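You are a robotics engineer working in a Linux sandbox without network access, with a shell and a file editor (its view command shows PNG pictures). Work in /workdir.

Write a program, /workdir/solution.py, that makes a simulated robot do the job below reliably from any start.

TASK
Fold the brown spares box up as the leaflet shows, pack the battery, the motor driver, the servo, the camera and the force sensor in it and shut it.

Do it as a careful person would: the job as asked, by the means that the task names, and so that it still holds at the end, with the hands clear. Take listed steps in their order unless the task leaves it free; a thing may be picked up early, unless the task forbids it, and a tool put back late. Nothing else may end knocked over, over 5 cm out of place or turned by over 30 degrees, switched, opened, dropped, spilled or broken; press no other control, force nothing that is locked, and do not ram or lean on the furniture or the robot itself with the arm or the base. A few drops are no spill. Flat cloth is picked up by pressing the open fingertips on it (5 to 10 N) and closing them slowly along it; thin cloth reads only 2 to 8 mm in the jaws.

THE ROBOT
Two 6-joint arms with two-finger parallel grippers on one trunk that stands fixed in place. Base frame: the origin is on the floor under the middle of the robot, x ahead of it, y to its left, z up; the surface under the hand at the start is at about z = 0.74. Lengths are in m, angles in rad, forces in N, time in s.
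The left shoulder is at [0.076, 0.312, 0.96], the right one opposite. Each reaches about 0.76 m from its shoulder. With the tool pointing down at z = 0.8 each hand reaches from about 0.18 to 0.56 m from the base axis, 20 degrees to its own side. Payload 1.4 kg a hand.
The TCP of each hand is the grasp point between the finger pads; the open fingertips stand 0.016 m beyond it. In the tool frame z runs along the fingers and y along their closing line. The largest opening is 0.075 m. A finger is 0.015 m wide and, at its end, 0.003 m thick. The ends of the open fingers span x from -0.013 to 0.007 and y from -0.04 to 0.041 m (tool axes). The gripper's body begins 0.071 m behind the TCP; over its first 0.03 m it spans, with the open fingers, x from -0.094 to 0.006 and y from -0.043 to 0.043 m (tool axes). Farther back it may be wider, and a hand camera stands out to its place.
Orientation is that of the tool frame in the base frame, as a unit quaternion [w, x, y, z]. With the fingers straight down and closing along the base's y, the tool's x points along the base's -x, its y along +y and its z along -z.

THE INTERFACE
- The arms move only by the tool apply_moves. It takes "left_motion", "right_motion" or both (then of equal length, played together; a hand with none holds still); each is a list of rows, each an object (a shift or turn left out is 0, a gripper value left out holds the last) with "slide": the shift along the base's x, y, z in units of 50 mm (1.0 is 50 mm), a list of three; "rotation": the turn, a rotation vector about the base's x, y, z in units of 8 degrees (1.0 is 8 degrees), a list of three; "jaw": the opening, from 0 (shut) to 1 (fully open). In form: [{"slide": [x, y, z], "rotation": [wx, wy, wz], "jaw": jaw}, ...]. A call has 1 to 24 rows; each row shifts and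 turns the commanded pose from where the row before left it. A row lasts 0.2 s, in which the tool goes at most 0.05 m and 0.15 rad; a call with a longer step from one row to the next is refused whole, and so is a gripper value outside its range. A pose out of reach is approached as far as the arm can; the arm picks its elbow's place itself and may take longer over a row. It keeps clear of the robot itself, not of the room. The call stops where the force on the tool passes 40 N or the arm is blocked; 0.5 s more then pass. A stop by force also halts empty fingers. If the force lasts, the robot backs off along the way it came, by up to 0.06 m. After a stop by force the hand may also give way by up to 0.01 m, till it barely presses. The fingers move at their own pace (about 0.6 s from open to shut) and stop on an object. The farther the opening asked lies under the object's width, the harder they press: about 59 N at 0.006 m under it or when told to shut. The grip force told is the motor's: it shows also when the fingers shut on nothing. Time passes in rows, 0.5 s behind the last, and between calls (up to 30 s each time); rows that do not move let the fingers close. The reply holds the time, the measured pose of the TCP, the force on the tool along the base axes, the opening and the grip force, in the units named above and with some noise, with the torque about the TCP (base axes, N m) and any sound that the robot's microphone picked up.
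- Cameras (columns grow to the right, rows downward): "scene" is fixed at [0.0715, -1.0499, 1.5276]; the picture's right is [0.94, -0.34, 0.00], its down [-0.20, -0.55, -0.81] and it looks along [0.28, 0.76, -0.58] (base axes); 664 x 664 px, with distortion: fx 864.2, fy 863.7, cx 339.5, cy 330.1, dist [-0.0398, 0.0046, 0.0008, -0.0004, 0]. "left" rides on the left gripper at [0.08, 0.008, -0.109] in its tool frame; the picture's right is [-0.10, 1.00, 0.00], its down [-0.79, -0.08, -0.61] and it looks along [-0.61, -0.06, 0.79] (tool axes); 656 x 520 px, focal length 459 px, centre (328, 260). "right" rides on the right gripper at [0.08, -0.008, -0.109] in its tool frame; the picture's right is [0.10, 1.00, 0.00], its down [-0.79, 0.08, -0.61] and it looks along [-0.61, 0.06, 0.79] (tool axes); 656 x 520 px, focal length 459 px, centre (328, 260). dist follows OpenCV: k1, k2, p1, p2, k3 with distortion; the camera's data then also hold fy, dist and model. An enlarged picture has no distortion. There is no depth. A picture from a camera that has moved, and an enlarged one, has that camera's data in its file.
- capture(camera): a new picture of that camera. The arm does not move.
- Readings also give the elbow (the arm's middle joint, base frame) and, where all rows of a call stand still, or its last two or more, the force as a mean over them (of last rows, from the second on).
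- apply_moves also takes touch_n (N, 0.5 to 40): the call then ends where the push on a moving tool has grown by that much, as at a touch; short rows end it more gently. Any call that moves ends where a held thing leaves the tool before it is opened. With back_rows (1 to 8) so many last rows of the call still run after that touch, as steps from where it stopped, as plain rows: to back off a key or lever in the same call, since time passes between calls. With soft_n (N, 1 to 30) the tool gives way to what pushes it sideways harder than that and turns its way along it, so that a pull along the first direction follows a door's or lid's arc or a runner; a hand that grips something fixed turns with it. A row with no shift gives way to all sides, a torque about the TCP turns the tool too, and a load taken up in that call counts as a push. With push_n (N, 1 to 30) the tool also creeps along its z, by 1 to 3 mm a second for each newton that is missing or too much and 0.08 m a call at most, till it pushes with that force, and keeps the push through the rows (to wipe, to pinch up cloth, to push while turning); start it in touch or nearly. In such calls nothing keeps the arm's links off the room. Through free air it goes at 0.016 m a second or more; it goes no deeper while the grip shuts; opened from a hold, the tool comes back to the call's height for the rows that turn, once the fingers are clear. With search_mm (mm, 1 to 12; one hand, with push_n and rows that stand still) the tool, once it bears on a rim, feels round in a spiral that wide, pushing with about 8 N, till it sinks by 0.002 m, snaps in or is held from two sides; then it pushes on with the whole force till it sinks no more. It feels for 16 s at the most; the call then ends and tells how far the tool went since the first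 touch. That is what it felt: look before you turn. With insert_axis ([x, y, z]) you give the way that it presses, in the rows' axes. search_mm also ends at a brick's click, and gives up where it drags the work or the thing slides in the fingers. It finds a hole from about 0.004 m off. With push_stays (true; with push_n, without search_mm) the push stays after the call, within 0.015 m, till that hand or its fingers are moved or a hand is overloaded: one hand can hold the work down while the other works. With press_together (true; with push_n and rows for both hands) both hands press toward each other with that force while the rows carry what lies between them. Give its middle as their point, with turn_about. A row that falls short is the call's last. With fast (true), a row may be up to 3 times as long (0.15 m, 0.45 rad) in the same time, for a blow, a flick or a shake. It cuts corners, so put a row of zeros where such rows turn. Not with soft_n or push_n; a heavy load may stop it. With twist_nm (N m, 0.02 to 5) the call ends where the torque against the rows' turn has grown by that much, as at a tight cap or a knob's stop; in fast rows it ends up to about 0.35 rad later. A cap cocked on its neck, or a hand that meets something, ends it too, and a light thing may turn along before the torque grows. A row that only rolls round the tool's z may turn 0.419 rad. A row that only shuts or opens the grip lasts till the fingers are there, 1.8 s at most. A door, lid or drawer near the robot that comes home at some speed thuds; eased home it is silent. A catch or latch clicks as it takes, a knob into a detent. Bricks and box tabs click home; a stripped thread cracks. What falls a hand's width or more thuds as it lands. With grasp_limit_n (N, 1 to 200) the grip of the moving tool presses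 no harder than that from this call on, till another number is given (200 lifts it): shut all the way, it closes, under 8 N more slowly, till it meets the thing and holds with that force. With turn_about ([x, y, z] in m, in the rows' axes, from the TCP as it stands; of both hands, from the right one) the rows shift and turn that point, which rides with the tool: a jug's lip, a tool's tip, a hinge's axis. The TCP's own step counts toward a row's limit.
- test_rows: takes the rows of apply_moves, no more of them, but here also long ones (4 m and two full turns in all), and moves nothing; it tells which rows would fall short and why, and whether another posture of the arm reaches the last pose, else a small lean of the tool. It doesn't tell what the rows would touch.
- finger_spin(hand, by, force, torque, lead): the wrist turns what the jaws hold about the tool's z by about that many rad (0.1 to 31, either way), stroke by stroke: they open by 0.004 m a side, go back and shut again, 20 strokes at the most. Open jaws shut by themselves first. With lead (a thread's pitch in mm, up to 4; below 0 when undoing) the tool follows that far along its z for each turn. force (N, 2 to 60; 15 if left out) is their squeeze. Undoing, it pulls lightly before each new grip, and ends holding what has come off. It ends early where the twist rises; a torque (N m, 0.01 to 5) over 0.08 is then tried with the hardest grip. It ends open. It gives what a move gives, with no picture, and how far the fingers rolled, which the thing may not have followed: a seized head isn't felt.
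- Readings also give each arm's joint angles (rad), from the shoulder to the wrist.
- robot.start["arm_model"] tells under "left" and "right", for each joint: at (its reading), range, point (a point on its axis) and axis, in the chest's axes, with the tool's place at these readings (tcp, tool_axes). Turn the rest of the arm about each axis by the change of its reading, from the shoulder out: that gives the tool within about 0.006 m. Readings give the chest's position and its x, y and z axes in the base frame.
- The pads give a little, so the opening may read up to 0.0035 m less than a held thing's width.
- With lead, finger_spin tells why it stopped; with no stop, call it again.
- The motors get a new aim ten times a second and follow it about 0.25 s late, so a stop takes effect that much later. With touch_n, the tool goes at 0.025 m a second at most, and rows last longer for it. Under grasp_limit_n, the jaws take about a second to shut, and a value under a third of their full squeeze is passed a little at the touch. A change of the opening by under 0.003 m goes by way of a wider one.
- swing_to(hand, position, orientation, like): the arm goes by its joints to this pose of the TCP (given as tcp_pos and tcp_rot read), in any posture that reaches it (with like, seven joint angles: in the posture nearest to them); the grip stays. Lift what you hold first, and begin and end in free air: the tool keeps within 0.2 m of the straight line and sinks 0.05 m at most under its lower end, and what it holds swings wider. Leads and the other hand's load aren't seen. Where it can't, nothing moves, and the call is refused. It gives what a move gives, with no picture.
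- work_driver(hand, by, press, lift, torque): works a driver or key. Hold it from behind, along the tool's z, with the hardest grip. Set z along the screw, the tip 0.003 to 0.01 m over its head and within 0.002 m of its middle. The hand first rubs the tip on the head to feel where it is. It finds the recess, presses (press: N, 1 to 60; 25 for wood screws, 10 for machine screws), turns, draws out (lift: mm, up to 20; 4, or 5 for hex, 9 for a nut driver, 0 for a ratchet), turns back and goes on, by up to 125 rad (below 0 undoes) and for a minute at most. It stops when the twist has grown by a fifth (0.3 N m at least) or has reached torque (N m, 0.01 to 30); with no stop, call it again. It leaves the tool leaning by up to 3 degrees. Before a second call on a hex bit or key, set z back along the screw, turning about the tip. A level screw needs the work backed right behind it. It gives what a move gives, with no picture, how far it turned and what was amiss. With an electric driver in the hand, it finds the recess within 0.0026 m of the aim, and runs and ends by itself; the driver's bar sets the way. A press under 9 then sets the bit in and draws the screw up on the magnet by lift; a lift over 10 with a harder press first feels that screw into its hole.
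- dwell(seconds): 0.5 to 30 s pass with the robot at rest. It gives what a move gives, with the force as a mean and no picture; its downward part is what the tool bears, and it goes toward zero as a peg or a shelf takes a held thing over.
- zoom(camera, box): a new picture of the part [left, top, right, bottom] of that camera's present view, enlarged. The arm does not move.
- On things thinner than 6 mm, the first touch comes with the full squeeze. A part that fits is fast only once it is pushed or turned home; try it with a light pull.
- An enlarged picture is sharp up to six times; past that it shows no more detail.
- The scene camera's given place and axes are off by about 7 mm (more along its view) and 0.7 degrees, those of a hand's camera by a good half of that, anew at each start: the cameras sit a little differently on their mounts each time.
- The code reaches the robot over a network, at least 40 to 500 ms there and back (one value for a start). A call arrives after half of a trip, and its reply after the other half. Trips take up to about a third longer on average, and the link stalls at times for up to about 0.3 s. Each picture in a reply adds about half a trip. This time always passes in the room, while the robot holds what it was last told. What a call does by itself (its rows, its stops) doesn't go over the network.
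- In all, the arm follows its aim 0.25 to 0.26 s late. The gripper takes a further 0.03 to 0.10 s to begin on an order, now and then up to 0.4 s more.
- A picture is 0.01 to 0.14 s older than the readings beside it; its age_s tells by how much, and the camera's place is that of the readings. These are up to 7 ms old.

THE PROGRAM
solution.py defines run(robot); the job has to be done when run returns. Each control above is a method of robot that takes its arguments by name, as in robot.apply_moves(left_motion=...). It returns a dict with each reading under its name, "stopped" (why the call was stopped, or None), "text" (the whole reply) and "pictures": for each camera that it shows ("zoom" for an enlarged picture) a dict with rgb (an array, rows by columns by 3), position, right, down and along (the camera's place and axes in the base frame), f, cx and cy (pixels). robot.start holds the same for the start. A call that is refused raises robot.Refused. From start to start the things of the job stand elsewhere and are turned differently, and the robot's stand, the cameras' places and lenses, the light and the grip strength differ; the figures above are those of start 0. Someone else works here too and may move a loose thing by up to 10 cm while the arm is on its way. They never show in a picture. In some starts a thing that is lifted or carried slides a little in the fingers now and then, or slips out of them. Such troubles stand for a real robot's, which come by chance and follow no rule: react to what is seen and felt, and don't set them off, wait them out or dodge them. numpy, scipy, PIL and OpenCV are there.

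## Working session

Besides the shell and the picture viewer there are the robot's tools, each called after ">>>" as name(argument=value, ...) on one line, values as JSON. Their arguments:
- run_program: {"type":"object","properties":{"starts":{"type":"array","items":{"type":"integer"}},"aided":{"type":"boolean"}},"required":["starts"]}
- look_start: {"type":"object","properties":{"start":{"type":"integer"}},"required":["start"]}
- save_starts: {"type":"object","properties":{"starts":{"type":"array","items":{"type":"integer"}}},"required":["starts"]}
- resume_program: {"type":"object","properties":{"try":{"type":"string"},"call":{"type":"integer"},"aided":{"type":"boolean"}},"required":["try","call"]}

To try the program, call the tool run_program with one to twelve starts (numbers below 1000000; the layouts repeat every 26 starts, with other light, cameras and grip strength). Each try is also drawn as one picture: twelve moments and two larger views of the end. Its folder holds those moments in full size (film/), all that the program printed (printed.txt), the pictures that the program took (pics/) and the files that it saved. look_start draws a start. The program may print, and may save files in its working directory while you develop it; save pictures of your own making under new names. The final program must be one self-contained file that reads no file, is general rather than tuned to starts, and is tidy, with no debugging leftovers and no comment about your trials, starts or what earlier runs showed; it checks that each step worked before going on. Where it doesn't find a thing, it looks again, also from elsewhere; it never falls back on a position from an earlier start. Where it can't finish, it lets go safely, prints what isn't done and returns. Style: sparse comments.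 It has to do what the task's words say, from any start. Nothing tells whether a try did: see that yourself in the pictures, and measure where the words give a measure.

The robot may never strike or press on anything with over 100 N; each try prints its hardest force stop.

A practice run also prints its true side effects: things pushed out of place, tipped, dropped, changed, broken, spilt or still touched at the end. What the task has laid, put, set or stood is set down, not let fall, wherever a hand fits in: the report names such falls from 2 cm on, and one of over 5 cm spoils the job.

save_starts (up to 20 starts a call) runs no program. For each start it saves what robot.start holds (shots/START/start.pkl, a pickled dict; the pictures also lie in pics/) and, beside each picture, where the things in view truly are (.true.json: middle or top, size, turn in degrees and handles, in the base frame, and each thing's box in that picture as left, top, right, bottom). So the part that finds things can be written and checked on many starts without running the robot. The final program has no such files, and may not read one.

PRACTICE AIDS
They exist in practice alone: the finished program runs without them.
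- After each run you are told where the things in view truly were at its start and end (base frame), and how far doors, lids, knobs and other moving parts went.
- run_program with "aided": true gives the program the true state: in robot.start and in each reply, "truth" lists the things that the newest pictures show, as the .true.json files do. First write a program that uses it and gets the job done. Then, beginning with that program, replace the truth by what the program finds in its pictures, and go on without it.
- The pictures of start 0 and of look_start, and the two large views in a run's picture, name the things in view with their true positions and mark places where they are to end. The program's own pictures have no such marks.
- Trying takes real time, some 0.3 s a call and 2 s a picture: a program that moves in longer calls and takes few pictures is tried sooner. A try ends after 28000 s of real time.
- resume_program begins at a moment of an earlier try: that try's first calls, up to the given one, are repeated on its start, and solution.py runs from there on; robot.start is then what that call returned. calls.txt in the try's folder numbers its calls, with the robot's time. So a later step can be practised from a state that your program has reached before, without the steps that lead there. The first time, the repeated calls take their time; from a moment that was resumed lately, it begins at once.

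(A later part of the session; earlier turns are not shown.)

```bash
cd /workdir && cat src/a_geom.py src/d_arm.py
```

```text
"""Folds the brown spares box, packs the five parts in it and shuts it."""
import contextlib
import itertools
import re

import cv2
import numpy as np
from scipy.optimize import least_squares

TABLE = 0.74
CARD = 0.003
ROW = 0.2


class Failed(Exception):
    pass


# Frames: 4 x 4 matrices, angles in degrees, mm() takes millimetres.

def unit(v):
    v = np.asarray(v, float)
    return v / (np.linalg.norm(v, axis=-1, keepdims=True) + 1e-12)


def dot(a, b):
    return np.sum(a * b, axis=-1)


def sind(deg):
    return np.sin(np.radians(deg))


def cosd(deg):
    return np.cos(np.radians(deg))


def atand(y, x):
    return np.degrees(np.arctan2(y, x))


def wrap(deg, period=360):
    return (deg + period / 2) % period - period / 2


def expm(w):
    return cv2.Rodrigues(np.array(w, float))[0]


def logm(R):
    v = np.array([R[2, 1] - R[1, 2], R[0, 2] - R[2, 0], R[1, 0] - R[0, 1]]) / 2
    s, c = np.linalg.norm(v), (np.trace(R) - 1) / 2
    if s < 1e-6:
        return v if c > 0 else cv2.Rodrigues(np.ascontiguousarray(R))[0].ravel()
    return v * np.arctan2(s, c) / s


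def frame(R=None, p=(0, 0, 0)):
    T = np.eye(4)
    if R is not None:
        T[:3, :3] = R
    T[:3, 3] = p
    return T


def shift(x=0.0, y=0.0, z=0.0):
    return frame(None, (x, y, z))


def mm(x=0.0, y=0.0, z=0.0):
    return frame(None, (x / 1000, y / 1000, z / 1000))


def turn(axis, deg):
    c, s = cosd(deg), sind(deg)
    i, j = (axis + 1) % 3, (axis + 2) % 3
    T = np.eye(4)
    T[i, i], T[i, j], T[j, i], T[j, j] = c, -s, s, c
    return T


def rx(deg):
    return turn(0, deg)


def ry(deg):
    return turn(1, deg)


def rz(deg):
    return turn(2, deg)


def inv(T):
    return frame(T[:3, :3].T, -T[:3, :3].T @ T[:3, 3])


def apply(T, points):
    return np.asarray(points, float) @ T[:3, :3].T + T[:3, 3]


def gap(A, B):
    return np.r_[B[:3, 3] - A[:3, 3], logm(B[:3, :3] @ A[:3, :3].T)]


def nudged(T, step):
    return frame(expm(step[3:]) @ T[:3, :3], T[:3, 3] + step[:3])


def blend(A, B, s):
    return nudged(A, s * gap(A, B))


def heading(T):
    return atand(T[1, 0], T[0, 0])


def on_table(x, y, yaw=0.0):
    return shift(x, y, TABLE) @ rz(yaw)


# The arms. Poses are those of the fingertips' middle, with the tool's axes.

DOWN = ry(180)
TIP = mm(z=16)
LOW = np.array([-148, -88, 28, -88, -88, -118])
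HIGH = np.array([148, 118, 175, 88, 88, 118])
STIFFNESS = np.array([250, 230, 190, 19, 19, 11])
SAG = np.array([0.04, 0.1, 0.3])
# Spread of the errors: joint zeros, shoulder place, camera place and turn, sag.
SPREAD = np.r_[[2.0] * 6, [0.008] * 3, [0.004] * 3, [0.008] * 3, 0.7 * SAG]
# Balls (x, y, z, radius) that cover a finger and the rest of the hand.
FINGER_BALLS = np.array([(0, 2, -6, 6), (2, 4, -16, 7), (-9, 2, -16, 6), (0, 6, -30, 9), (-16, 2, -30, 7), (-2, 9, -46, 12),
                         (-24, 3, -46, 9), (-4, 11, -68, 15), (-32, 6, -68, 14)])
HAND_BALLS = np.array([(-20, 25, -105, 25), (-20, -25, -105, 25), (-68, 25, -105, 25), (-68, -25, -105, 25),
                       (-87, 36, -94, 11), (-87, -36, -94, 11), (-44, 0, -145, 33), (-44, 0, -185, 38),
                       (40, 0, -130, 10), (88, 0, -135, 18)])


class Stopped(Failed):
    pass


class OutOfReach(Failed):
    pass


def links(side, q):
    shoulder = shift(0.06, 0.3 * side, 0.96) @ rz(q[0]) @ shift(0.02) @ ry(q[1])
    elbow = shoulder @ shift(z=0.264) @ ry(q[2] - 90)
    wrist = elbow @ shift(0.245, 0, 0.06) @ ry(q[3])
    cross = wrist @ shift(0.074) @ rz(-q[4])
    return np.array([shoulder, elbow, wrist, cross, cross @ rx(q[5]) @ shift(0.1663, 0, -0.044) @ ry(90)])


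def joints(side, tcp):
    w = apply(tcp, (-0.044, 0, -0.1663)) - (0.06, 0.3 * side, 0.96)
    q0 = atand(w[1], w[0])
    local = rz(-q0) @ tcp
    z = local[:3, 2]
    pitch, q4 = atand(-z[2], z[0]), -atand(z[1], np.hypot(z[0], z[2]))
    y = (rz(q4) @ ry(-pitch) @ local)[:3, 1]
    r, h = np.hypot(w[0], w[1]) - 0.02 - 0.074 * cosd(pitch), w[2] + 0.074 * sind(pitch)
    a, b, d = 0.264, np.hypot(0.245, 0.06), np.hypot(r, h)
    q1 = atand(r, h) - np.degrees(np.arccos(np.clip((a * a + d * d - b * b) / (2 * a * d), -1, 1)))
    bend = np.degrees(np.arccos(np.clip((d * d - a * a - b * b) / (2 * a * b), -1, 1)))
    q2 = bend + atand(0.06, 0.245)
    return np.array([q0, q1, q2, pitch - q1 - q2 + 90, q4, atand(y[2], y[1])])


def sag_torques(side, q):
    r = links(side, np.r_[0, q[1:]])[:, 0, 3]
    places = np.array([(r[0] + r[1]) / 2, (r[1] + r[2]) / 2, r[3] + 0.45 * (r[3] - r[2])])
    return np.array([np.array([12.8, 8.8, 13.9])[i:] @ (places[i:] - r[i]) for i in range(3)])


def apart(balls, others):
    distance = np.linalg.norm(balls[:, None, :3] - others[None, :, :3], axis=2)
    return (distance - balls[:, None, 3] - others[None, :, 3]).min()


class Arm:
    def __init__(self, rig, name):
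        self.rig, self.name, self.side = rig, name, 1 if name == "left" else -1
        self.errors, self.bias = np.zeros(len(SPREAD)), np.zeros(3)
        self.load = self.hold = None
        self.mount = inv(self.read()) @ View(rig.robot.start["pictures"][name]).pose
        self.opening = min(75.0, self.width)
        self.restart()

    def restart(self):
        self.sent, self.goal, self.push, self.rows = self.read(), self.pose, np.zeros(3), []

    def resync(self):
        """At rest in free air the reading tells where the command stands, which a stop may have shifted."""
        lag = np.linalg.norm(gap(self.sent, self.read()) * (1, 1, 1, 0.1, 0.1, 0.1))
        if not self.push.any() and np.linalg.norm(self.force) < 12:
            self.sent = blend(self.sent, self.read(), 1 if lag > 0.009 else 0.15)

    def read(self):
        w, *v = self.rig.readings[f"{self.name}_tcp_rot"]
        return frame(expm(unit(v) * 2 * np.arctan2(np.linalg.norm(v), w)), self.rig.readings[f"{self.name}_tcp_pos"])

    @property
    def pose(self):
        return shift(*self.bias) @ self.true(self.read(), self.errors)

    @property
    def width(self):
        return self.rig.readings[f"{self.name}_grip_width"] * 1000

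    @property
    def force(self):
        return np.array(self.rig.readings[f"{self.name}_ft_force"])

    def drift(self, q, errors):
        return errors[:6] + np.r_[0, (SAG + errors[15:]) * sag_torques(self.side, q), 0, 0]

    def true(self, tcp, errors):
        q = joints(self.side, tcp)
        return shift(*errors[6:9]) @ links(self.side, q + self.drift(q, errors))[-1] @ TIP

    def camera(self, errors):
        return inv(TIP) @ nudged(self.mount, errors[9:15])

    def posture(self, pose):
        q = joints(self.side, shift(*-self.errors[6:9] - self.bias) @ pose @ inv(TIP))
        return q - self.drift(q, self.errors)

    def placed(self, q):
        return shift(*self.errors[6:9] + self.bias) @ links(self.side, q + self.drift(q, self.errors))[-1] @ TIP

    def believed(self, pose):
        return links(self.side, self.posture(pose))[-1] @ TIP

    def slack(self, pose):
        q = self.posture(pose)
        return min((q - LOW).min(), (HIGH - q).min(), (q[2] - LOW[2] - 5) / 2)

    def cargo(self, pose):
        return self.load.balls(pose @ inv(self.hold.frame())) if self.load else np.zeros((0, 4))

    def balls(self, pose, opening=None):
        finger = FINGER_BALLS + (0, (self.opening if opening is None else opening) / 2, 0, 0)
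        hand = np.r_[finger, finger * (1, -1, 1, 1), HAND_BALLS] / 1000
        _, elbow, wrist, _, _ = links(self.side, joints(self.side, pose @ inv(TIP)))
        forearm = np.r_[np.linspace(wrist[:3, 3], elbow[:3, 3], 5), [apply(wrist, (0.07, 0, 0.06))]]
        return np.r_[self.cargo(pose), np.c_[apply(pose, hand[:, :3]), hand[:, 3]], np.c_[forearm, [0.042] * 6]]

    def order(self, pose, push):
        """The command that takes the tip to the pose and makes the soft joints push there."""
        q = self.posture(pose)
        if push.any():
            tips = np.array([(links(self.side, q + step)[-1] @ TIP)[:3, 3] for step in np.r_[[[0] * 6], np.eye(6) / 100]])
            q = q + np.degrees((tips[1:] - tips[0]) / np.radians(0.01) @ push / STIFFNESS)
        q[1] -= max(0, LOW[2] - q[2]) / 2
        return links(self.side, np.clip(q, LOW, HIGH))[-1]

    def to(self, *poses, speed=0.17, push=(0, 0, 0)):
        """Queues an eased motion through the poses; the push (N) builds up on the way to the first."""
        poses = [self.goal, *poses]
        pushes = np.r_[[self.push], np.broadcast_to(push, (len(poses) - 1, 3))]
        steps = np.array([gap(a, b) for a, b in zip(poses, poses[1:])])
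        changes = [steps[:, :3] / speed, steps[:, 3:] / 0.66, np.diff(pushes, axis=0) / 60]
        times = np.r_[0, np.cumsum(np.linalg.norm(changes, axis=2).max(0) + 1e-6)]
        pace = np.convolve(np.ones(int(np.ceil(times[-1] / ROW))), np.ones(1 + int(speed / 0.05)))
        for place in np.interp(np.cumsum(pace) / pace.sum() * times[-1], times, np.arange(len(poses))):
            i = min(int(place), len(steps) - 1)
            s = place - i
            self.rows.append((nudged(poses[i], s * steps[i]), (1 - s) * pushes[i] + s * pushes[i + 1], self.opening))
        self.goal, self.push = poses[-1], pushes[-1]
        return self

    def step(self, pose):
        self.goal = pose
        return self.wait(1)

    def land(self, pose):
        return self.to(mm(z=8) @ pose, speed=0.14).to(pose, speed=0.021)

    def press(self, newtons):
        return self.to(self.goal, speed=0.05, push=(0, 0, -newtons))

    def jaw(self, opening, rows=0):
        self.opening = float(np.clip(opening, 0, 75))
        return self.wait(rows)

    def wait(self, rows):
        self.rows += [(self.goal, self.push, self.opening)] * rows
        return self

    def go(self, **options):
        self.rig.play(**options)
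        return self

    def take(self, count):
        rows = []
        for pose, push, opening in self.rows[:count]:
            step = gap(self.sent, self.order(pose, push))
            step /= max(1, np.linalg.norm(step[:3]) / 0.049, np.linalg.norm(step[3:]) / 0.148)
            self.sent = nudged(self.sent, step)
            rows.append({"slide": (step[:3] / 0.05).tolist(), "rotation": (np.degrees(step[3:]) / 8).tolist(), "jaw": opening / 75})
        return rows

    def view(self):
        view = View(self.rig.robot.capture(camera=self.name)["pictures"][self.name])
        view.arm, view.tcp, view.opening = self, view.pose @ inv(self.mount), self.width
        self.aim(view)
        mate = self.rig.other(self)
        view.hide(mate.balls(mate.pose))
        return view

    def aim(self, view):
        tip = self.true(view.tcp, self.errors)
        view.pose = tip @ self.camera(self.errors)
        view.hide_hand(tip, view.opening)

    def trust(self, view):
        """Takes over where the fitted view says the tip is."""
        bias = gap(self.true(view.tcp, self.errors), view.pose @ inv(self.camera(self.errors)))[:3]
        self.goal, self.bias = shift(*bias - self.bias) @ self.goal, bias

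    def tip_pixels(self, view, errors):
        tips = apply(inv(self.camera(errors)), [(0.006, s * (view.opening / 2000 + 0.0019), 0) for s in (-1, 1)])
        return view.centre + view.focal * tips[:, :2] / tips[:, 2:]


class Rig:
    def __init__(self, robot):
        self.robot, self.readings, self.clicks = robot, {}, 0
        self.note(robot.start)
        self.left, self.right = self.arms = Arm(self, "left"), Arm(self, "right")

    def other(self, arm):
        return self.left if arm is self.right else self.right

    def note(self, reply):
        self.readings.update(reply, pictures=None)
        self.clicks += reply.get("text", "").count("click")

    def play(self, **options):
        """Runs what both arms have queued. Card easing in the jaws stops a call, too, but not the motion."""
        arms = [arm for arm in self.arms if arm.rows or arm.push.any()]
        left = max((len(arm.rows) for arm in arms), default=0)
        for arm in arms:
            arm.wait(left - len(arm.rows))
        while left:
            count = int(np.ceil(left / np.ceil(left / 24)))
            reply = self.robot.apply_moves(**{f"{arm.name}_motion": arm.take(count) for arm in arms}, **options)
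            self.note(reply)
            trouble = reply["stopped"] or "hand out of reach" in reply["text"] and "an arm fell short"
            eased = re.search(r"row (\d+).*held thing left", reply["text"])
            if trouble and (self.left.load or self.right.load or not eased):
                for arm in self.arms:
                    arm.restart()
                raise Stopped(trouble)
            count = max(1, int(eased[1])) if eased else count
            left -= count
            for arm in self.arms:
                arm.rows, arm.sent = arm.rows[count:], arm.read() if eased else arm.sent

    def rest(self, seconds):
        self.note(self.robot.dwell(seconds=seconds))

    def calibrate(self, pose, views):
        """Fits the arms' errors to views fitted to the blank at that pose, and returns the corrected pose."""
        noise = np.diag(np.r_[[0.0006] * 3, [0.002] * 3] ** 2)
        whiten = [np.linalg.inv(np.linalg.cholesky(view.covariance[:6, :6] + noise)) for view in views]

        def unpacked(x):
            return dict(zip(self.arms, x[:-3].reshape(2, -1) * SPREAD)), shift(*x[-3:-1] / 20) @ pose @ rz(10 * x[-1])

        def misses(x):
            errors, box = unpacked(x)
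            result = []
            for view, weights in zip(views, whiten):
                arm = view.arm
                result += [*weights @ gap(arm.true(view.tcp, errors[arm]) @ arm.camera(errors[arm]), box @ view.in_box)]
                for seen, due in zip(view.tips, arm.tip_pixels(view, errors[arm])):
                    result += [] if seen is None else [*(seen - due) / 0.7]
            return np.r_[x, 2.5 * np.arcsinh(np.array(result) / 2.5)]

        guess = np.r_[self.left.errors / SPREAD, self.right.errors / SPREAD, np.zeros(3)]
        errors, box = unpacked(least_squares(misses, guess, method="lm", ftol=1e-3).x)
        for arm in self.arms:
            arm.errors, arm.bias = errors[arm], np.zeros(3)
            arm.goal = arm.true(arm.sent, arm.errors)
        return box
```

```bash
cd /workdir && cat src/e_bench.py src/f_move.py
```

```text
# The bench: what is where, how to get about without touching it, and how to look at it.

BODY = np.array([(-1, -0.4, 0.8), (0.168, 0.4, 0.87)])
LOOKOUTS = [(0.27, 0.3, 0, 0), (0.37, 0.28, -65, 0), (0.42, 0.28, 0, 24), (0.36, 0.28, 80, 0), (0.24, 0.3, 100, 12),
            (0.47, 0.28, 80, 12), (0.47, 0.28, 0, 24), (0.47, 0.2, 0, 24), (0.36, 0.28, -100, 0), (0.24, 0.3, -60, 24)]
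PART_GRIP = 30


def off_block(balls, block):
    outside = np.maximum(block[0] - balls[:, :3], balls[:, :3] - block[1])
    return (np.linalg.norm(np.maximum(outside, 0), axis=1) + np.minimum(outside.max(1), 0) - balls[:, 3]).min()


def as_balls(points, radius):
    return np.insert(np.reshape(points, (-1, 3)), 3, radius, axis=1)


def tilted(pose, toward, deg):
    """The pose with the hand leaning about the tip toward a heading."""
    return frame((rz(toward) @ ry(deg) @ rz(-toward) @ pose)[:3, :3], pose[:3, 3])


def height(pose):
    return (pose[2, 3] - TABLE) * 1000


class Sighting:
    """What a fitted view tells about its arm's errors."""

    def __init__(self, view, box):
        self.arm, self.tcp, self.opening, self.covariance = view.arm, view.tcp, view.opening, view.covariance
        self.centre, self.focal, self.in_box = view.centre, view.focal, inv(box.pose) @ view.pose
        self.tips = [view.fingertip(guess) if view.opening > 45 else None for guess in self.arm.tip_pixels(view, self.arm.errors)]


class Bench:
    def __init__(self, robot):
        self.rig = Rig(robot)
        self.left, self.right = self.arms = self.rig.arms
        self.parts = [kind(name) for name, kind in KINDS.items()]
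        self.box, self.lost, self.blocks = None, False, []

    def clearance(self, arm, pose, opening=None, cloud=None, other=True):
        balls = arm.balls(pose, opening)
        believed = arm.balls(arm.believed(pose), opening)
        gaps = [off_block(believed, BODY), *(off_block(balls, block) for block in self.blocks)]
        gaps += [apart(balls, part.balls()) for part in self.parts if part.lying]
        gaps += [z - radius - TABLE for _, _, z, radius in balls[balls[:, 3] > 0.016]]
        if cloud is not None:
            gaps += [apart(balls, as_balls(cloud, 0.003))]
        if other:
            mate = self.rig.other(arm)
            gaps += [apart(believed, mate.balls(mate.believed(mate.goal))) - 0.02]
        return min(gaps)

    def standing(self, later=()):
        cloud = np.unique(np.r_[self.box.cloud(), self.box.cloud(later)], axis=0)
        return np.r_[cloud[cloud[:, 2] > TABLE + 0.008], [(0, 0, 0)]]

    def possible(self, arm, pose, opening, other=True, cloud=None):
        other = other and self.rig.other(arm).push.any()
        return arm.slack(pose) > 1.5 and self.clearance(arm, pose, opening, cloud, other) > 0.003

    def within_reach(self, arm, pose):
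        shoulder = atand(0.3 * arm.side - pose[1, 3], 0.06 - pose[0, 3])
        leans = [tilted(pose, shoulder, lean) for lean in (0, 8, 16, -8, 24, -16, 32, 40, 50, 60, 75)]
        return max(leans, key=lambda leaning: min(arm.slack(leaning), 2))

    def route(self, arm, goal):
        """The lowest way to the goal that keeps clear, and by how much it fails to."""
        cloud = self.box.cloud() if self.box else None
        wanted = min(0.014, *(self.clearance(arm, pose, cloud=cloud) - 0.002 for pose in (arm.goal, goal)))
        routes = []
        for floor, outward in [(floor, outward) for outward in (0, 0.06) for floor in (0, 50, 80, 110, 150, 200, 250)]:
            ends = [arm.posture(self.within_reach(arm, mm(z=max(0, floor - height(pose))) @ shift(outward) @ pose))
                    for pose in (arm.goal, goal)]
            steps = 2 + int(np.abs(ends[1] - ends[0]).max() / 6)
            way = [arm.placed(q) for q in np.linspace(*ends, steps)] + [goal]
            checked = way + [blend(arm.goal, way[0], 0.5), blend(way[-2], goal, 0.5)]
            routes.append((max(0, wanted - min(self.clearance(arm, pose, cloud=cloud) for pose in checked)), way))
            if not routes[-1][0]:
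                break
        return min(routes, key=lambda route: route[0])

    def travel(self, arm, goal, *later):
        """Queues the way to the goal. The other hand first makes room for it and for the later poses."""
        lack, way = self.route(arm, goal)
        mate = self.rig.other(arm)
        if not mate.push.any() and min(apart(arm.balls(pose), mate.balls(mate.goal)) for pose in (*way, *later)) < 0.06:
            self.park(mate).go()
            lack, way = self.route(arm, goal)
        if lack > 0.012:
            raise Failed(f"no clear way for the {arm.name} hand")
        return arm.to(*way, speed=0.23)

    def park(self, arm):
        return arm.to(*self.route(arm, on_table(0.3, 0.37 * arm.side) @ mm(z=200) @ DOWN)[1], speed=0.23)

    def scene(self):
        return View(self.rig.robot.capture(camera="scene")["pictures"]["scene"])

    def glance(self, arm):
        """Ends the queued motion, takes a picture and notes the parts that it shows."""
        self.rig.play()
        arm.resync()
        view = arm.view()
        view.parts = []
        for part in self.parts:
            misfit, pose, size = part.sought(view)
            if misfit < 1.9 and part not in (self.left.load, self.right.load):
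                part.pose, part.size, part.lying = pose, size, True
                view.parts.append(part)
        for balls in [part.balls() for part in self.parts if part.lying] + [arm.cargo(arm.pose)]:
            view.hide(balls)
        return view

    def look(self, arm, spread=0.012, swing=4):
        """Also updates the box and the hand's place from the picture."""
        view = self.glance(arm)
        self.lost = not self.box.track(view, spread, swing)
        if not self.lost:
            arm.trust(view)
        return view

    def confirm(self, arm):
        """Looks just before a touch and gives the step up if the box is not where it was planned for."""
        before = self.box.pose
        self.look(arm)
        moved = gap(before, self.box.pose)
        if self.lost or np.linalg.norm(moved[:3]) > 0.018 or abs(moved[5]) > 0.1:
            self.lost = True
            raise Stopped("the box has moved")

    def vantage(self, arm, point, above, tried, across):
        """Cost and pose of the handiest new place from which the hand's camera shows the point, not looking across."""
        shoulder, now = atand(0.3 * arm.side - point[1], 0.06 - point[0]), arm.posture(arm.goal)
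        poses = [(lean, tilted(shift(*point), shoulder, lean) @ rz(yaw) @ mm(-0.9 * above, 0, above) @ DOWN)
                 for yaw in range(0, 360, 20) for lean in (0, 12, 24, 36)]
        costs = [lean + np.abs(arm.posture(pose) - now).max() / 3 + 60 * abs(pose[:3, 0] @ across)
                 + sum(80 * max(0, pose[:3, 0] @ old[:3, 0]) ** 3 for old in tried) for lean, pose in poses]
        cloud = self.box.cloud()
        for i in np.argsort(costs):
            if height(poses[i][1]) > 45 and self.possible(arm, poses[i][1], 75, cloud=cloud + (0, 0, 0.012)):
                return costs[i], poses[i][1]
        return np.inf, None

    def face(self, point, above, tried, across=(0, 0, 0)):
        """Brings a free hand's camera to bear on the point, from another side than those tried."""
        offers = [(*self.vantage(arm, point, above, tried, across), arm) for arm in self.arms if not arm.load]
        _, pose, arm = min(offers, key=lambda offer: offer[0] + 100 * offer[2].push.any())
        if pose is None:
            raise Failed("no camera can be brought there")
        tried.append(pose)
        self.let_go(arm)
        return self.travel(arm, pose).jaw(75, 1)

    def let_go(self, arm):
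        if arm.push.any():
            arm.to(mm(z=40) @ arm.goal).go()

    def measured(self, name="base"):
        """The angle of a crease, after as many looks as it takes to see it."""
        box, tried = self.box, []
        while self.lost or name in box.unseen:
            if len(tried) == 6:
                raise Failed(f"the box's {name} is not to be seen")
            if len(tried) >= 2 and name in box.unseen:
                box.doubt[name] = 30
            if self.lost:
                self.look(self.face(box.middle("base"), 130, tried), *((0.11, 30) if len(tried) > 1 else (0.03, 8)))
            else:
                self.look(self.face(box.middle(name), 75, tried, across=box.hinge(name)[:3, 0] * ("ear" not in name)))
        return box.angle[name]

    def back_off(self):
        self.lost = True
        for _ in range(3):
            for arm in self.arms:
                rise = max(80 - height(arm.goal), 25 * (height(arm.goal) < 125))
                arm.jaw(0 if arm.load else arm.width + 12, 1).to(self.within_reach(arm, mm(z=rise) @ arm.goal), speed=0.1)
            with contextlib.suppress(Stopped):
                self.rig.play()
                break
        for arm in self.arms:
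            arm.resync()
            if arm.load and arm.width < 12:
                arm.load.pose, arm.load = on_table(*arm.pose[:2, 3]), None
            arm.wait(1).go(grasp_limit_n=PART_GRIP if arm.load else 200)

    def overlook(self, x, y, yaw, lean):
        for arm in self.arms:
            pose = tilted(on_table(x, y * arm.side, yaw * arm.side) @ mm(z=215) @ DOWN, 180, lean)
            lack, way = self.route(arm.jaw(0 if arm.load else 75), self.within_reach(arm, pose))
            if lack < 0.01 and self.possible(arm, way[-1], 75):
                arm.to(*way, speed=0.23)
        return [self.glance(arm) for arm in self.arms]

    def search(self, parts):
        for lookout in LOOKOUTS[2:] + LOOKOUTS[:2]:
            if not all(part.lying for part in parts):
                self.overlook(*lookout)
        for part in parts:
            if not part.lying:
                raise Failed(f"the {part.name} is not to be seen")

    def survey(self):
        views = [View(self.rig.robot.start["pictures"]["scene"]), *self.overlook(*LOOKOUTS[0])]
        for lookout in LOOKOUTS[1:]:
            views += self.overlook(*lookout)
            score, pose = find_blank(views)
            if score > 0.5:
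                break
        else:
            raise Failed("the blank is not to be seen")
        self.box = Box(pose)
        x, y, _ = apply(pose, (0, 0.07, 0))
        for ahead, z, yaw, lean, opening in ((-0.06, 90, 0, -10, 75), (0, 120, 75, 12, 52), (0, 110, -75, -5, 75)):
            for arm in self.arms:
                place = on_table(np.clip(x, 0.39, 0.45) + ahead, np.clip(y, -0.05, 0.08) + 0.15 * arm.side - 0.03 * sind(yaw))
                arm.jaw(opening).to(self.within_reach(arm, place @ mm(z=z) @ rx(lean) @ rz(yaw) @ DOWN), speed=0.23)
            views += [self.glance(arm) for arm in self.arms]
        self.calibrate(views[1:])
        for part in self.parts:
            part.pose = None
            misfit, pose, size = min((part.sought(view) for view in views[1:]), key=lambda match: match[0])
            part.lying = misfit < 1.9
            if part.lying:
                part.pose, part.size = pose, size
        self.search(self.parts)

    def calibrate(self, views):
        for spread, swing, camera, reaches in ((0.06, 12, (0.015, 4), (25, 25, 15, 10, 6, 4, 3, 3)),
                                               (0.02, 3, (0.015, 4), (15, 10, 6, 4, 3, 3))):
            pose, good = self.box.pose, []
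            for view in views:
                self.box.pose = pose
                view.arm.aim(view)
                self.box.fit(view, spread, swing, camera, reaches)
                due, found = self.box.fit(view, 1e-4, 0.01, camera, (3,))
                if found.sum() > max(60, 0.8 * due.sum()):
                    good.append(Sighting(view, self.box))
            if min(sum(view.arm is arm for view in good) for arm in self.arms) < 1:
                raise Failed("the blank's edges are not to be seen")
            self.box.pose = self.rig.calibrate(pose, good)
        for view in views:
            view.free[3:-3, 3:-3] = True
            view.arm.aim(view)


# Moving parts.

class Hold:
    """How the jaws sit on a part: their turn against it, the width between them and the hand's lean."""

    def __init__(self, turned, span, pitch, sway):
        self.turned, self.span, self.pitch, self.sway = turned, span, pitch, sway
        self.opening = min(75, span + 24)

    def frame(self, shut=True, righted=0.0):
        """The hand in the part's frame. Shutting squares the part in the jaws; righting the hand tilts the part."""
        low = 1 + 6 * sind(abs(self.pitch)) + self.opening / 2 * sind(abs(self.sway))
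        turned, sway = (90 * round(self.turned / 90), 0) if shut else (self.turned, self.sway)
        centre = mm(z=8 + 24 * sind(abs(self.pitch) * righted))
        return centre @ rz(turned) @ ry(self.pitch * (1 - righted)) @ rx(sway) @ DOWN @ mm(z=(8 - low) / cosd(self.pitch))


class Mover(Bench):
    def awkwardness(self, arm, pose, above, opening, cloud):
        slack = min(arm.slack(pose), arm.slack(above))
        if slack < 2:
            return np.inf
        return max(0, 8 - slack) + 3000 * max(0, 0.005 - self.clearance(arm, pose, opening, cloud, False))

    def best_release(self, arm, hold, places, cloud):
        best = (np.inf, None, None)
        for (cost, place), righted in itertools.product(places, (0, 0.5, 1) if hold.pitch else (0,)):
            cost, pose = cost + abs(hold.pitch) * righted, place @ hold.frame(righted=righted)
            if cost < best[0]:
                cost += self.awkwardness(arm, pose, mm(z=72) @ pose, hold.span + 6, cloud)
                best = min(best, (cost, pose, place), key=lambda entry: entry[0])
        return best

    def best_grasp(self, part, places):
        cloud, best, releases, part.lying = self.standing(), (np.inf, None, None), {}, False
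        holds = sorted((cost + 0.6 * abs(pitch) + 2 * abs(sway), turned, span, pitch, sway) for (cost, turned, span), pitch, sway
                       in itertools.product(part.grips(), (0, -12, 12, -22, 22, -30, 30, -37, 37, -44, 44), (0, -8, 8)))
        for (cost, *style), arm in itertools.product(holds, self.arms):
            if cost > best[0] - 20:
                break
            hold = Hold(*style)
            pose = part.pose @ hold.frame(shut=False)
            cost += self.awkwardness(arm, pose, pose @ mm(z=-48), hold.opening, cloud)
            cost += min(np.abs(arm.posture(pose @ mm(z=-48)) - arm.posture(arm.goal)).max() / 4, 20)
            if cost < best[0]:
                key = arm, round(hold.turned / 90) % 4, hold.pitch
                if key not in releases:
                    releases[key] = self.best_release(arm, hold, places, cloud)[0]
                best = min(best, (cost + releases[key], arm, hold), key=lambda entry: entry[0])
        part.lying = True
        if best[1] is None:
            raise Failed(f"the {part.name} is out of reach")
        return best[1:]

    def locate(self, part):
        part.lying, tried = False, []
        for above in (110, 150, 150):
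            if not part.lying:
                self.glance(self.face(part.pose[:3, 3], above, tried))
        self.search([part])

    def pick(self, part, places):
        """Looks from just over the part until it lies as planned, and takes it up."""
        seen = False
        for _ in range(6):
            if not part.lying:
                self.locate(part)
            arm, hold = self.best_grasp(part, places)
            grasp = part.pose @ hold.frame(shut=False)
            if seen and np.linalg.norm(gap(arm.goal, grasp @ mm(z=-48)) * (1, 1, 1, 0.06, 0.06, 0.06)) < 0.022:
                break
            view = self.glance(self.travel(arm.jaw(75), grasp @ mm(z=-48), grasp))
            arm.trust(view)
            seen = part.lying = part in view.parts
        else:
            raise Stopped(f"the {part.name} does not lie still")
        print('pick', part.name, arm.name, part.pose[:2, 3] * 1000, heading(part.pose), vars(hold))
        part.lying = False
        arm.jaw(hold.opening).to(grasp @ mm(z=-30), grasp @ mm(z=-7), speed=0.1).to(grasp, speed=0.03, push=(0, 0, -3)).go()
        arm.jaw(0, 1).go(grasp_limit_n=PART_GRIP)
        if arm.width < 14:
            raise Stopped(f"the jaws missed the {part.name}")
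        arm.load, arm.hold, hold.span = part, hold, arm.width + 2
        return arm.to(grasp @ mm(z=-36), speed=0.1).go()

    def carry(self, arm, goal):
        """Goes round the far side of the lid, so that the part stays over the bench."""
        to_box, far = inv(self.box.pose), np.sign(self.box.pose[0, 0])
        (x, y, _), (_, goal_y, _) = 1000 * apply(to_box, [arm.goal[:3, 3], goal[:3, 3]])
        if self.box.locked and y > 110 > goal_y:
            corners = [(x, max(y, 335), 40), (150 * far, 335, 40)] if x * far < 120 else []
            for corner in [*corners, (150 * far, 70, 72)]:
                point = apply(self.box.pose, np.array(corner) / 1000)
                there, then = (atand(y - 0.3 * arm.side, x - 0.06) for x, y, _ in (point, goal[:3, 3]))
                self.travel(arm, self.within_reach(arm, frame((rz(there - then) @ goal)[:3, :3], point)))
        return self.travel(arm, goal).go()

    def put(self, arm, places, in_box):
        part, before = arm.load, self.box.pose
        arm.load = None
        _, pose, place = self.best_release(arm, arm.hold, places, self.standing())
        arm.load = part
        if pose is None:
            raise Failed(f"there is no place for the {part.name} within reach")
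        self.carry(arm, mm(z=72 if in_box else 36) @ pose)
        if in_box:
            self.confirm(arm)
            pose, place = (self.box.pose @ inv(before) @ T for T in (pose, place))
        if arm.width < 12:
            raise Stopped(f"the {part.name} has slipped")
        arm.to(mm(z=55 if in_box else 30) @ pose).to(mm(z=14) @ pose, speed=0.09).to(pose, speed=0.03).go()
        arm.load, part.pose, part.lying = None, place, True
        arm.jaw(arm.width + 10, 1).wait(1).to(pose @ mm(z=-26), mm(z=72) @ pose, speed=0.1).go(grasp_limit_n=200)

    def move(self, part, places, in_box=False):
        arm = next((arm for arm in self.arms if arm.load is part), None) or self.pick(part, places)
        self.put(arm, places, in_box)
        return arm

    def slots(self, part):
        """Places in the box for a part, with their cost, around its own and clear of those packed."""
        x, y, yaw = part.slot
        places = []
        for turned in (0, 180, 90, 270):
            offers = []
            for right, back in itertools.product(range(-12, 13, 4), repeat=2):
                place = mm(x + right, y + back, 4) @ rz(yaw + turned)
                over = np.abs(1000 * apply(place, part.shape(part.size))[:, :2] - (0, 2)) - (72, 62)
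                gaps = [apart(part.balls(self.box.pose @ place), other.balls()) for other in self.parts if other.packed and other is not part]
                cost = 0.6 * np.hypot(right, back) + 4 * max(0, over.max()) + 3000 * max(0, 0.002 - min(gaps, default=1))
                offers.append((cost + abs(sind(turned)) * (part.size[0] - part.size[1]), self.box.pose @ place))
            places += sorted(offers, key=lambda offer: offer[0])[:5]
        return sorted(places, key=lambda offer: offer[0])

    def inside(self, part):
        return part.lying and np.all(np.abs((inv(self.box.pose) @ part.pose)[:2, 3]) < (0.064, 0.054))

    def pack(self, part):
        self.measured()
        if not part.lying and part not in (self.left.load, self.right.load):
            self.locate(part)
        if not self.inside(part):
            arm = self.move(part, self.slots(part), in_box=True)
            view = self.look(arm.jaw(75, 1))
            print('packed', [(p.name, (inv(self.box.pose) @ p.pose)[:2, 3] * 1000) for p in view.parts])
        part.packed = self.inside(part)
```

```bash
cd /workdir && cat lg; cat exp/rec.py | head -120; ls runs | tail -12; ls runs/073_start0
```

```text
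#!/bin/bash
# lg RUN [from] [to]
d=$(ls -d runs/${1} 2>/dev/null || ls -d runs/${1}* | tail -1)
tac $d/log.txt | awk '!(/ fit / && $1==p){print} {p=(/ fit /?$1:"")}' | tac | awk -v a=${2:-0} -v b=${3:-9999} '{if($1~/^#/) n=substr($1,2)+0} n>=a&&n<=b' | grep -av ',200 d\|^#[0-9]* t[0-9]* |' | sed 's/ (the readings.*//; s/; the commanded.*//; s/ cam [-0-9,]*//' | cut -c1-${W:-160}


import pickle as _pk, builtins as _bi, traceback as _tb
np.set_printoptions(precision=2,suppress=True,linewidth=200)
_LOG=open('log.txt','w')
def print(*a,**k):
    _bi.print(*a,**k,file=_LOG); _LOG.flush()
def _f(v): return ','.join(f'{x:.0f}' for x in v)
def _tn(n): return n[17:].replace('lid wing','wing').replace('lid flap','flap')
def _ab(n): return n if ' ' not in n else ''.join(w[0] for w in n.split())
class Rec:
    def __init__(s,robot):
        s._r=robot; s.start=robot.start; s.Refused=robot.Refused; s.log=[]; s.n=0; s.ang={}; s.shown={}; s.box=None; s._add('start',{},robot.start)
    def _add(s,name,kw,r):
        d={k:v for k,v in r.items() if k!='pictures'}
        d['pictures']={c:{k:v for k,v in p.items() if k!='rgb'} for c,p in r.get('pictures',{}).items()}
        s.log.append((name,kw,d)); s.reply=r
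        s.fresh=[_tn(t['name']) for t in r.get('truth',[])]
        for t in r.get('truth',[]):
            if 'now' in t and t['name'].startswith('brown'): s.ang[_tn(t['name'])]=t['now']
            if t['name']=='brown spares box': s.box=t
        if name in('apply_moves','dwell'):
            ex=[l for l in r['text'].split('\n') if not l.startswith(('left_','right_','chest','t:','left joints','right joints','stops so far'))]
            if ex: print('   !!',s.n,ex)
    def news(s):
        o=[f"box {_f(np.r_[np.array(s.box['centre'][:2])*1e3,s.box['yaw']])}"+(f"/tilt{s.box['tilt']}" if s.box['tilt'] else '')] if s.box else []
        for k,v in s.ang.items():
            if abs(v-s.shown.get(k,0))>0.9: s.shown[k]=v;o.append(f'{_ab(k)}={v:.0f}')
        return ' '.join(o)
    def __getattr__(s,name):
        f=getattr(s._r,name)
        def g(**kw):
            r=f(**kw); s.n+=1; s._add(name,kw,r); return r
        return g
_play=Rig.play
def _p(s,**k):
    arms=[a for a in s.arms if a.rows]
    try: _play(s,**k)
    finally:
        B=inv(_BOX[0].pose) if _BOX else np.eye(4)
        print(f"#{s.robot.n} t{s.readings['t']:.0f}",*[f"{a.name[0]} {_f((B@a.goal)[:3,3]*1e3)} d {_f((B@a.pose-B@a.goal)[:3,3]*1e3)} F {_f(B[:3,:3]@a.force)} w{a.width:.1f}"+(f' LIM{a.slack(a.goal):.0f}' if a.slack(a.goal)<0 else '') for a in arms],'|',s.robot.news())
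        if _BENCH:
            f=_io.BytesIO();_P(f).dump(_BENCH[0]);_STATES[s.robot.n]=f.getvalue()
Rig.play=_p
import io as _io, base64 as _b64
_STATES={};_BENCH=[]
class _P(_pk.Pickler):
    def persistent_id(s,o):
        if isinstance(o,Rec): return 'robot'
        if isinstance(o,type) and globals().get(o.__name__) is o and o.__module__==Rig.__module__: return o.__name__
class _U(_pk.Unpickler):
    def persistent_load(s,k): return _ROB[0] if k=='robot' else globals()[k]
_binit=Bench.__init__
def _bi2(s,r): _binit(s,r);_BENCH[:]=[s]
Bench.__init__=_bi2
def resumed(robot):
    global TAG
    B=[(a,c,_U(_io.BytesIO(_b64.b64decode(s))).load()) for a,c,s in _SAVED]
    TAG,c,b=min(B,key=lambda e:sum(np.abs(np.subtract(e[2].rig.readings[k],robot.start[k])).sum() for k in('left_tcp_pos','right_tcp_pos')))
    _BENCH[:]=[b];_BOX[:]=[b.box];robot.n=c;b.rig.readings=dict(robot.start);print('resumed',TAG)
    return b
_FITS=[];_BOX=[];_ROB=[]
_fit=Box.fit
def _ft(s,view,*a,**k):
    un=[n for n in NAMES if s.doubt[n]>2.5]; p0=view.pose
    pre=(s.pose,dict(s.angle),dict(s.doubt))
    due,found=_fit(s,view,*a,**k);_BOX[:]=[s];R=_ROB[0]
    if len(a)<3:
        _FITS.append(dict(n=R.n,i=len(R.log)-1,pre=pre,cam0=p0,args=a,post=(s.pose,dict(s.angle),dict(s.doubt)),cam=view.pose,free=np.packbits(view.free),truth=dict(R.ang),fresh=R.fresh,box=R.box))
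    if len(a)<3: print(f"  #{R.n} fit {found.sum():.0f}/{due.sum():.0f} box {_f(s.pose[:2,3]*1e3)},{heading(s.pose):.1f} cam {_f(gap(p0,view.pose)*1e3)}",*[f"{_ab(n)}={s.angle[n]:.0f}~{s.doubt[n]:.0f}"+(f"({R.ang[n]:.0f})" if n in R.fresh else '') for n in NAMES[1:] if n in un or n in R.fresh and not (s.locked and n in FRONT) and abs(s.angle[n]-R.ang[n])>4])
    return due,found
Box.fit=_ft
_conf=Bench.confirm
def _cf(s,arm):
    _conf(s,arm)
    if globals().get('WATCH'): s.scene()
Bench.confirm=_cf
_run=run
def run(robot):
    R=Rec(robot);_ROB[:]=[R]
    try: _run(R)
    except Exception:
        print(_tb.format_exc())
    finally: _pk.dump(R.log,open('log.pkl','wb'));_pk.dump(_STATES,open('states.pkl','wb'));_pk.dump(_FITS,open('fits.pkl','wb'))
070_start5
070_start7
071_start10
072_start10
073_start0
073_start1
073_start12
073_start2
073_start3
073_start5
073_start6
073_start9
calls.txt
film
film.png
fits.pkl
log.pkl
log.txt
pics
printed.txt
solution.py
states.pkl
```

```bash
cd /workdir && for s in 0 1 2 3 5 6 9 12; do echo "== $s"; grep -a -n "solo\|STOPPED\|REACH\|Stopped\|^site" runs/073_start$s/log.txt | cut -c1-60 | awk '{printf "%s; ", $0} END{print ""}' | sed 's/solo //g; s/STOPPED the force on the/F!/g' | cut -c1-2500; done
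```

```text
== 0
11:site [375.  30.] [-51.4   31.94  94.77 114.08 -60.85] [ 4; 39:right side right 0 2.0 38; 46:STOPPED stopped in row 7 (right hand): the force on the t; 53:right side right 0 2.0 38; 63:right side left 50 3.0 38; 74:right side left 0 4.0 35; 81:right side left 0 0.0 36.0; 89:left side left 0 0.0 38; 98:STOPPED stopped in row 8 (left hand): the force on the to; 104:left side left 0 0.0 35; 111:left side left 0 2.0 36.0; 178:inner wall right -14 0.84 38; 344:Stopped, as the inner wall's tabs would not go home. Not; 
== 1
13:site [395.  80.] [ 0.14 91.6  20.48 -0.46 22.48] [ 509.43; 40:right side left 25 1.5 38; 49:STOPPED stopped in row 8 (left hand): the force on the to; 55:right side left 0 2.0 38; 65:right side left 0 2.0 38; 77:right side left 50 3.0 35; 83:right side left 0 0.0 36.0; 91:left side left 0 0.0 38; 136:Stopped, as the box's left side is not to be seen. Not d; 
== 2
11:site [395.  30.] [-68.57  -7.86  70.78 124.86  90.93] [ 3; 52:right side left 0 0.0 38; 61:STOPPED stopped in row 7 (left hand): the force on the to; 71:right side left 25 3.5 35; 79:right side left 0 0.0 36.0; 87:left side left 0 2.0 38; 131:Stopped, as the box's left side is not to be seen. Not d; 
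== 3
11:site [375.  30.] [-54.8   42.34  90.43   5.06  85.4 ] [ 4; 42:right side left 50 3.0 38; 55:right side left 50 3.0 38; 67:right side left 0 4.0 38; 78:right side left 50 5.0 35; 85:right side left 0 2.0 35; 97:right side left 0 0.0 36.0; 114:right side left 0 0.0 36.0; 122:left side left 0 0.0 38; 130:STOPPED stopped in row 8 (left hand): the force on the t; 136:left side left 0 0.0 35; 143:left side left 0 2.0 36.0; 151:left side left 0 2.0 36.0; 219:inner wall right -14 0.84 38; 229:inner wall right -14 0.84 38; 238:inner wall right -14 0.84 38; 283:left wing left 0 0.0 38; 292:left wing left 0 0.0 35; 301:left wing left 0 0.0 36.0; 312:left wing left 0 0.0 36.0; 336:left wing left 0 0.0 36.0; 345:left wing left 0 0.0 36.0; 368:left wing left 0 0.0 36.0; 377:STOPPED stopped in row 6 (left hand): the force on the t; 387:Stopped, as the left wing would not stay up. Not done: f; 
== 5
11:site [375.  70.] [ 57.99 121.59  -1.73 -67.53  24.42] [ 6; 31:right side left 0 0.0 38; 42:right side left 0 0.0 38; 54:right side left 0 0.0 35; 63:right side left 0 2.0 36.0; 71:left side left 25 1.5 38; 78:STOPPED stopped in row 7 (left hand): the force on the to; 84:left side left 25 1.5 38; 92:STOPPED stopped in row 7 (left hand): the force on the to; 104:left side left 0 2.0 35; 111:left side left 0 0.0 36.0; 183:inner wall left 14 0.84 38; 193:inner wall left 14 0.84 38; 363:Stopped, as the inner wall's tabs would not go home. Not; 
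== 6
11:site [375.  30.] [ 14.55 148.8  -58.39  39.74 -61.61] [ 5; 39:right side left 50 3.0 38; 49:right side left 25 3.5 35; 57:right side left 25 1.5 36.0; 65:left side left 0 2.0 38; 75:left side left 0 4.0 35; 92:left side left 0 4.0 36.0; 159:inner wall right -14 0.84 38; 200:STOPPED the inner wall sticks on the ears; 243:STOPPED the inner wall sticks on the ears; 266:STOPPED stopped in row 7 (right hand): the force on the ; 306:STOPPED stopped in row 2 (right hand): the force on the ; 356:Stopped, as the inner wall's tabs would not go home. Not; 
== 9
17:site [375.  60.] [ 42.49 -35.51 -40.64  41.59   3.64] [ 2; 30:STOPPED an arm fell short; 39:STOPPED an arm fell short; 48:STOPPED an arm fell short; 57:STOPPED an arm fell short; 66:STOPPED an arm fell short; 70:Stopped, as the servo would not be set aside. Not done: f; 
== 12
17:site [375.  40.] [-40.09  -0.52  34.79   8.87  90.79] [ 3; 59:right side left 0 2.0 38; 70:right side left 0 2.0 38; 81:right side left 50 3.0 35; 87:right side left 0 0.0 36.0; 95:left side left 0 0.0 38; 104:left side left 0 0.0 35; 110:left side left 0 0.0 36.0; 125:STOPPED an arm fell short; 192:inner wall right -14 0.84 38; 202:inner wall right -14 0.84 38; 245:left wing left 0 0.0 38; 252:STOPPED stopped in row 2 (left hand): the force on the t; 259:left wing left 0 0.0 38; 273:left wing left 0 0.0 38; 282:left wing left 0 0.0 35; 290:left wing left 0 0.0 32.91014364625968; 302:left wing left 0 0.0 30.42618887884757; 313:right wing left 0 0.0 38; 321:STOPPED stopped in row 7 (left hand): the force on the t; 335:right wing left 0 0.0 38; 343:STOPPED stopped in row 7 (left hand): the force on the t; 355:right wing left 0 0.0 35; 381:right wing left 0 0.0 35; 398:right wing left 0 0.0 35; 417:right wing left 0 0.0 35; 439:right wing left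 0 0.0 34.26781495863444; 448:flap left 0 0.0 38; 461:flap left 0 0.0 38; 473:flap left 0 0.0 35; 550:STOPPED the box has moved; 622:STOPPED the lid would not come down; 
```

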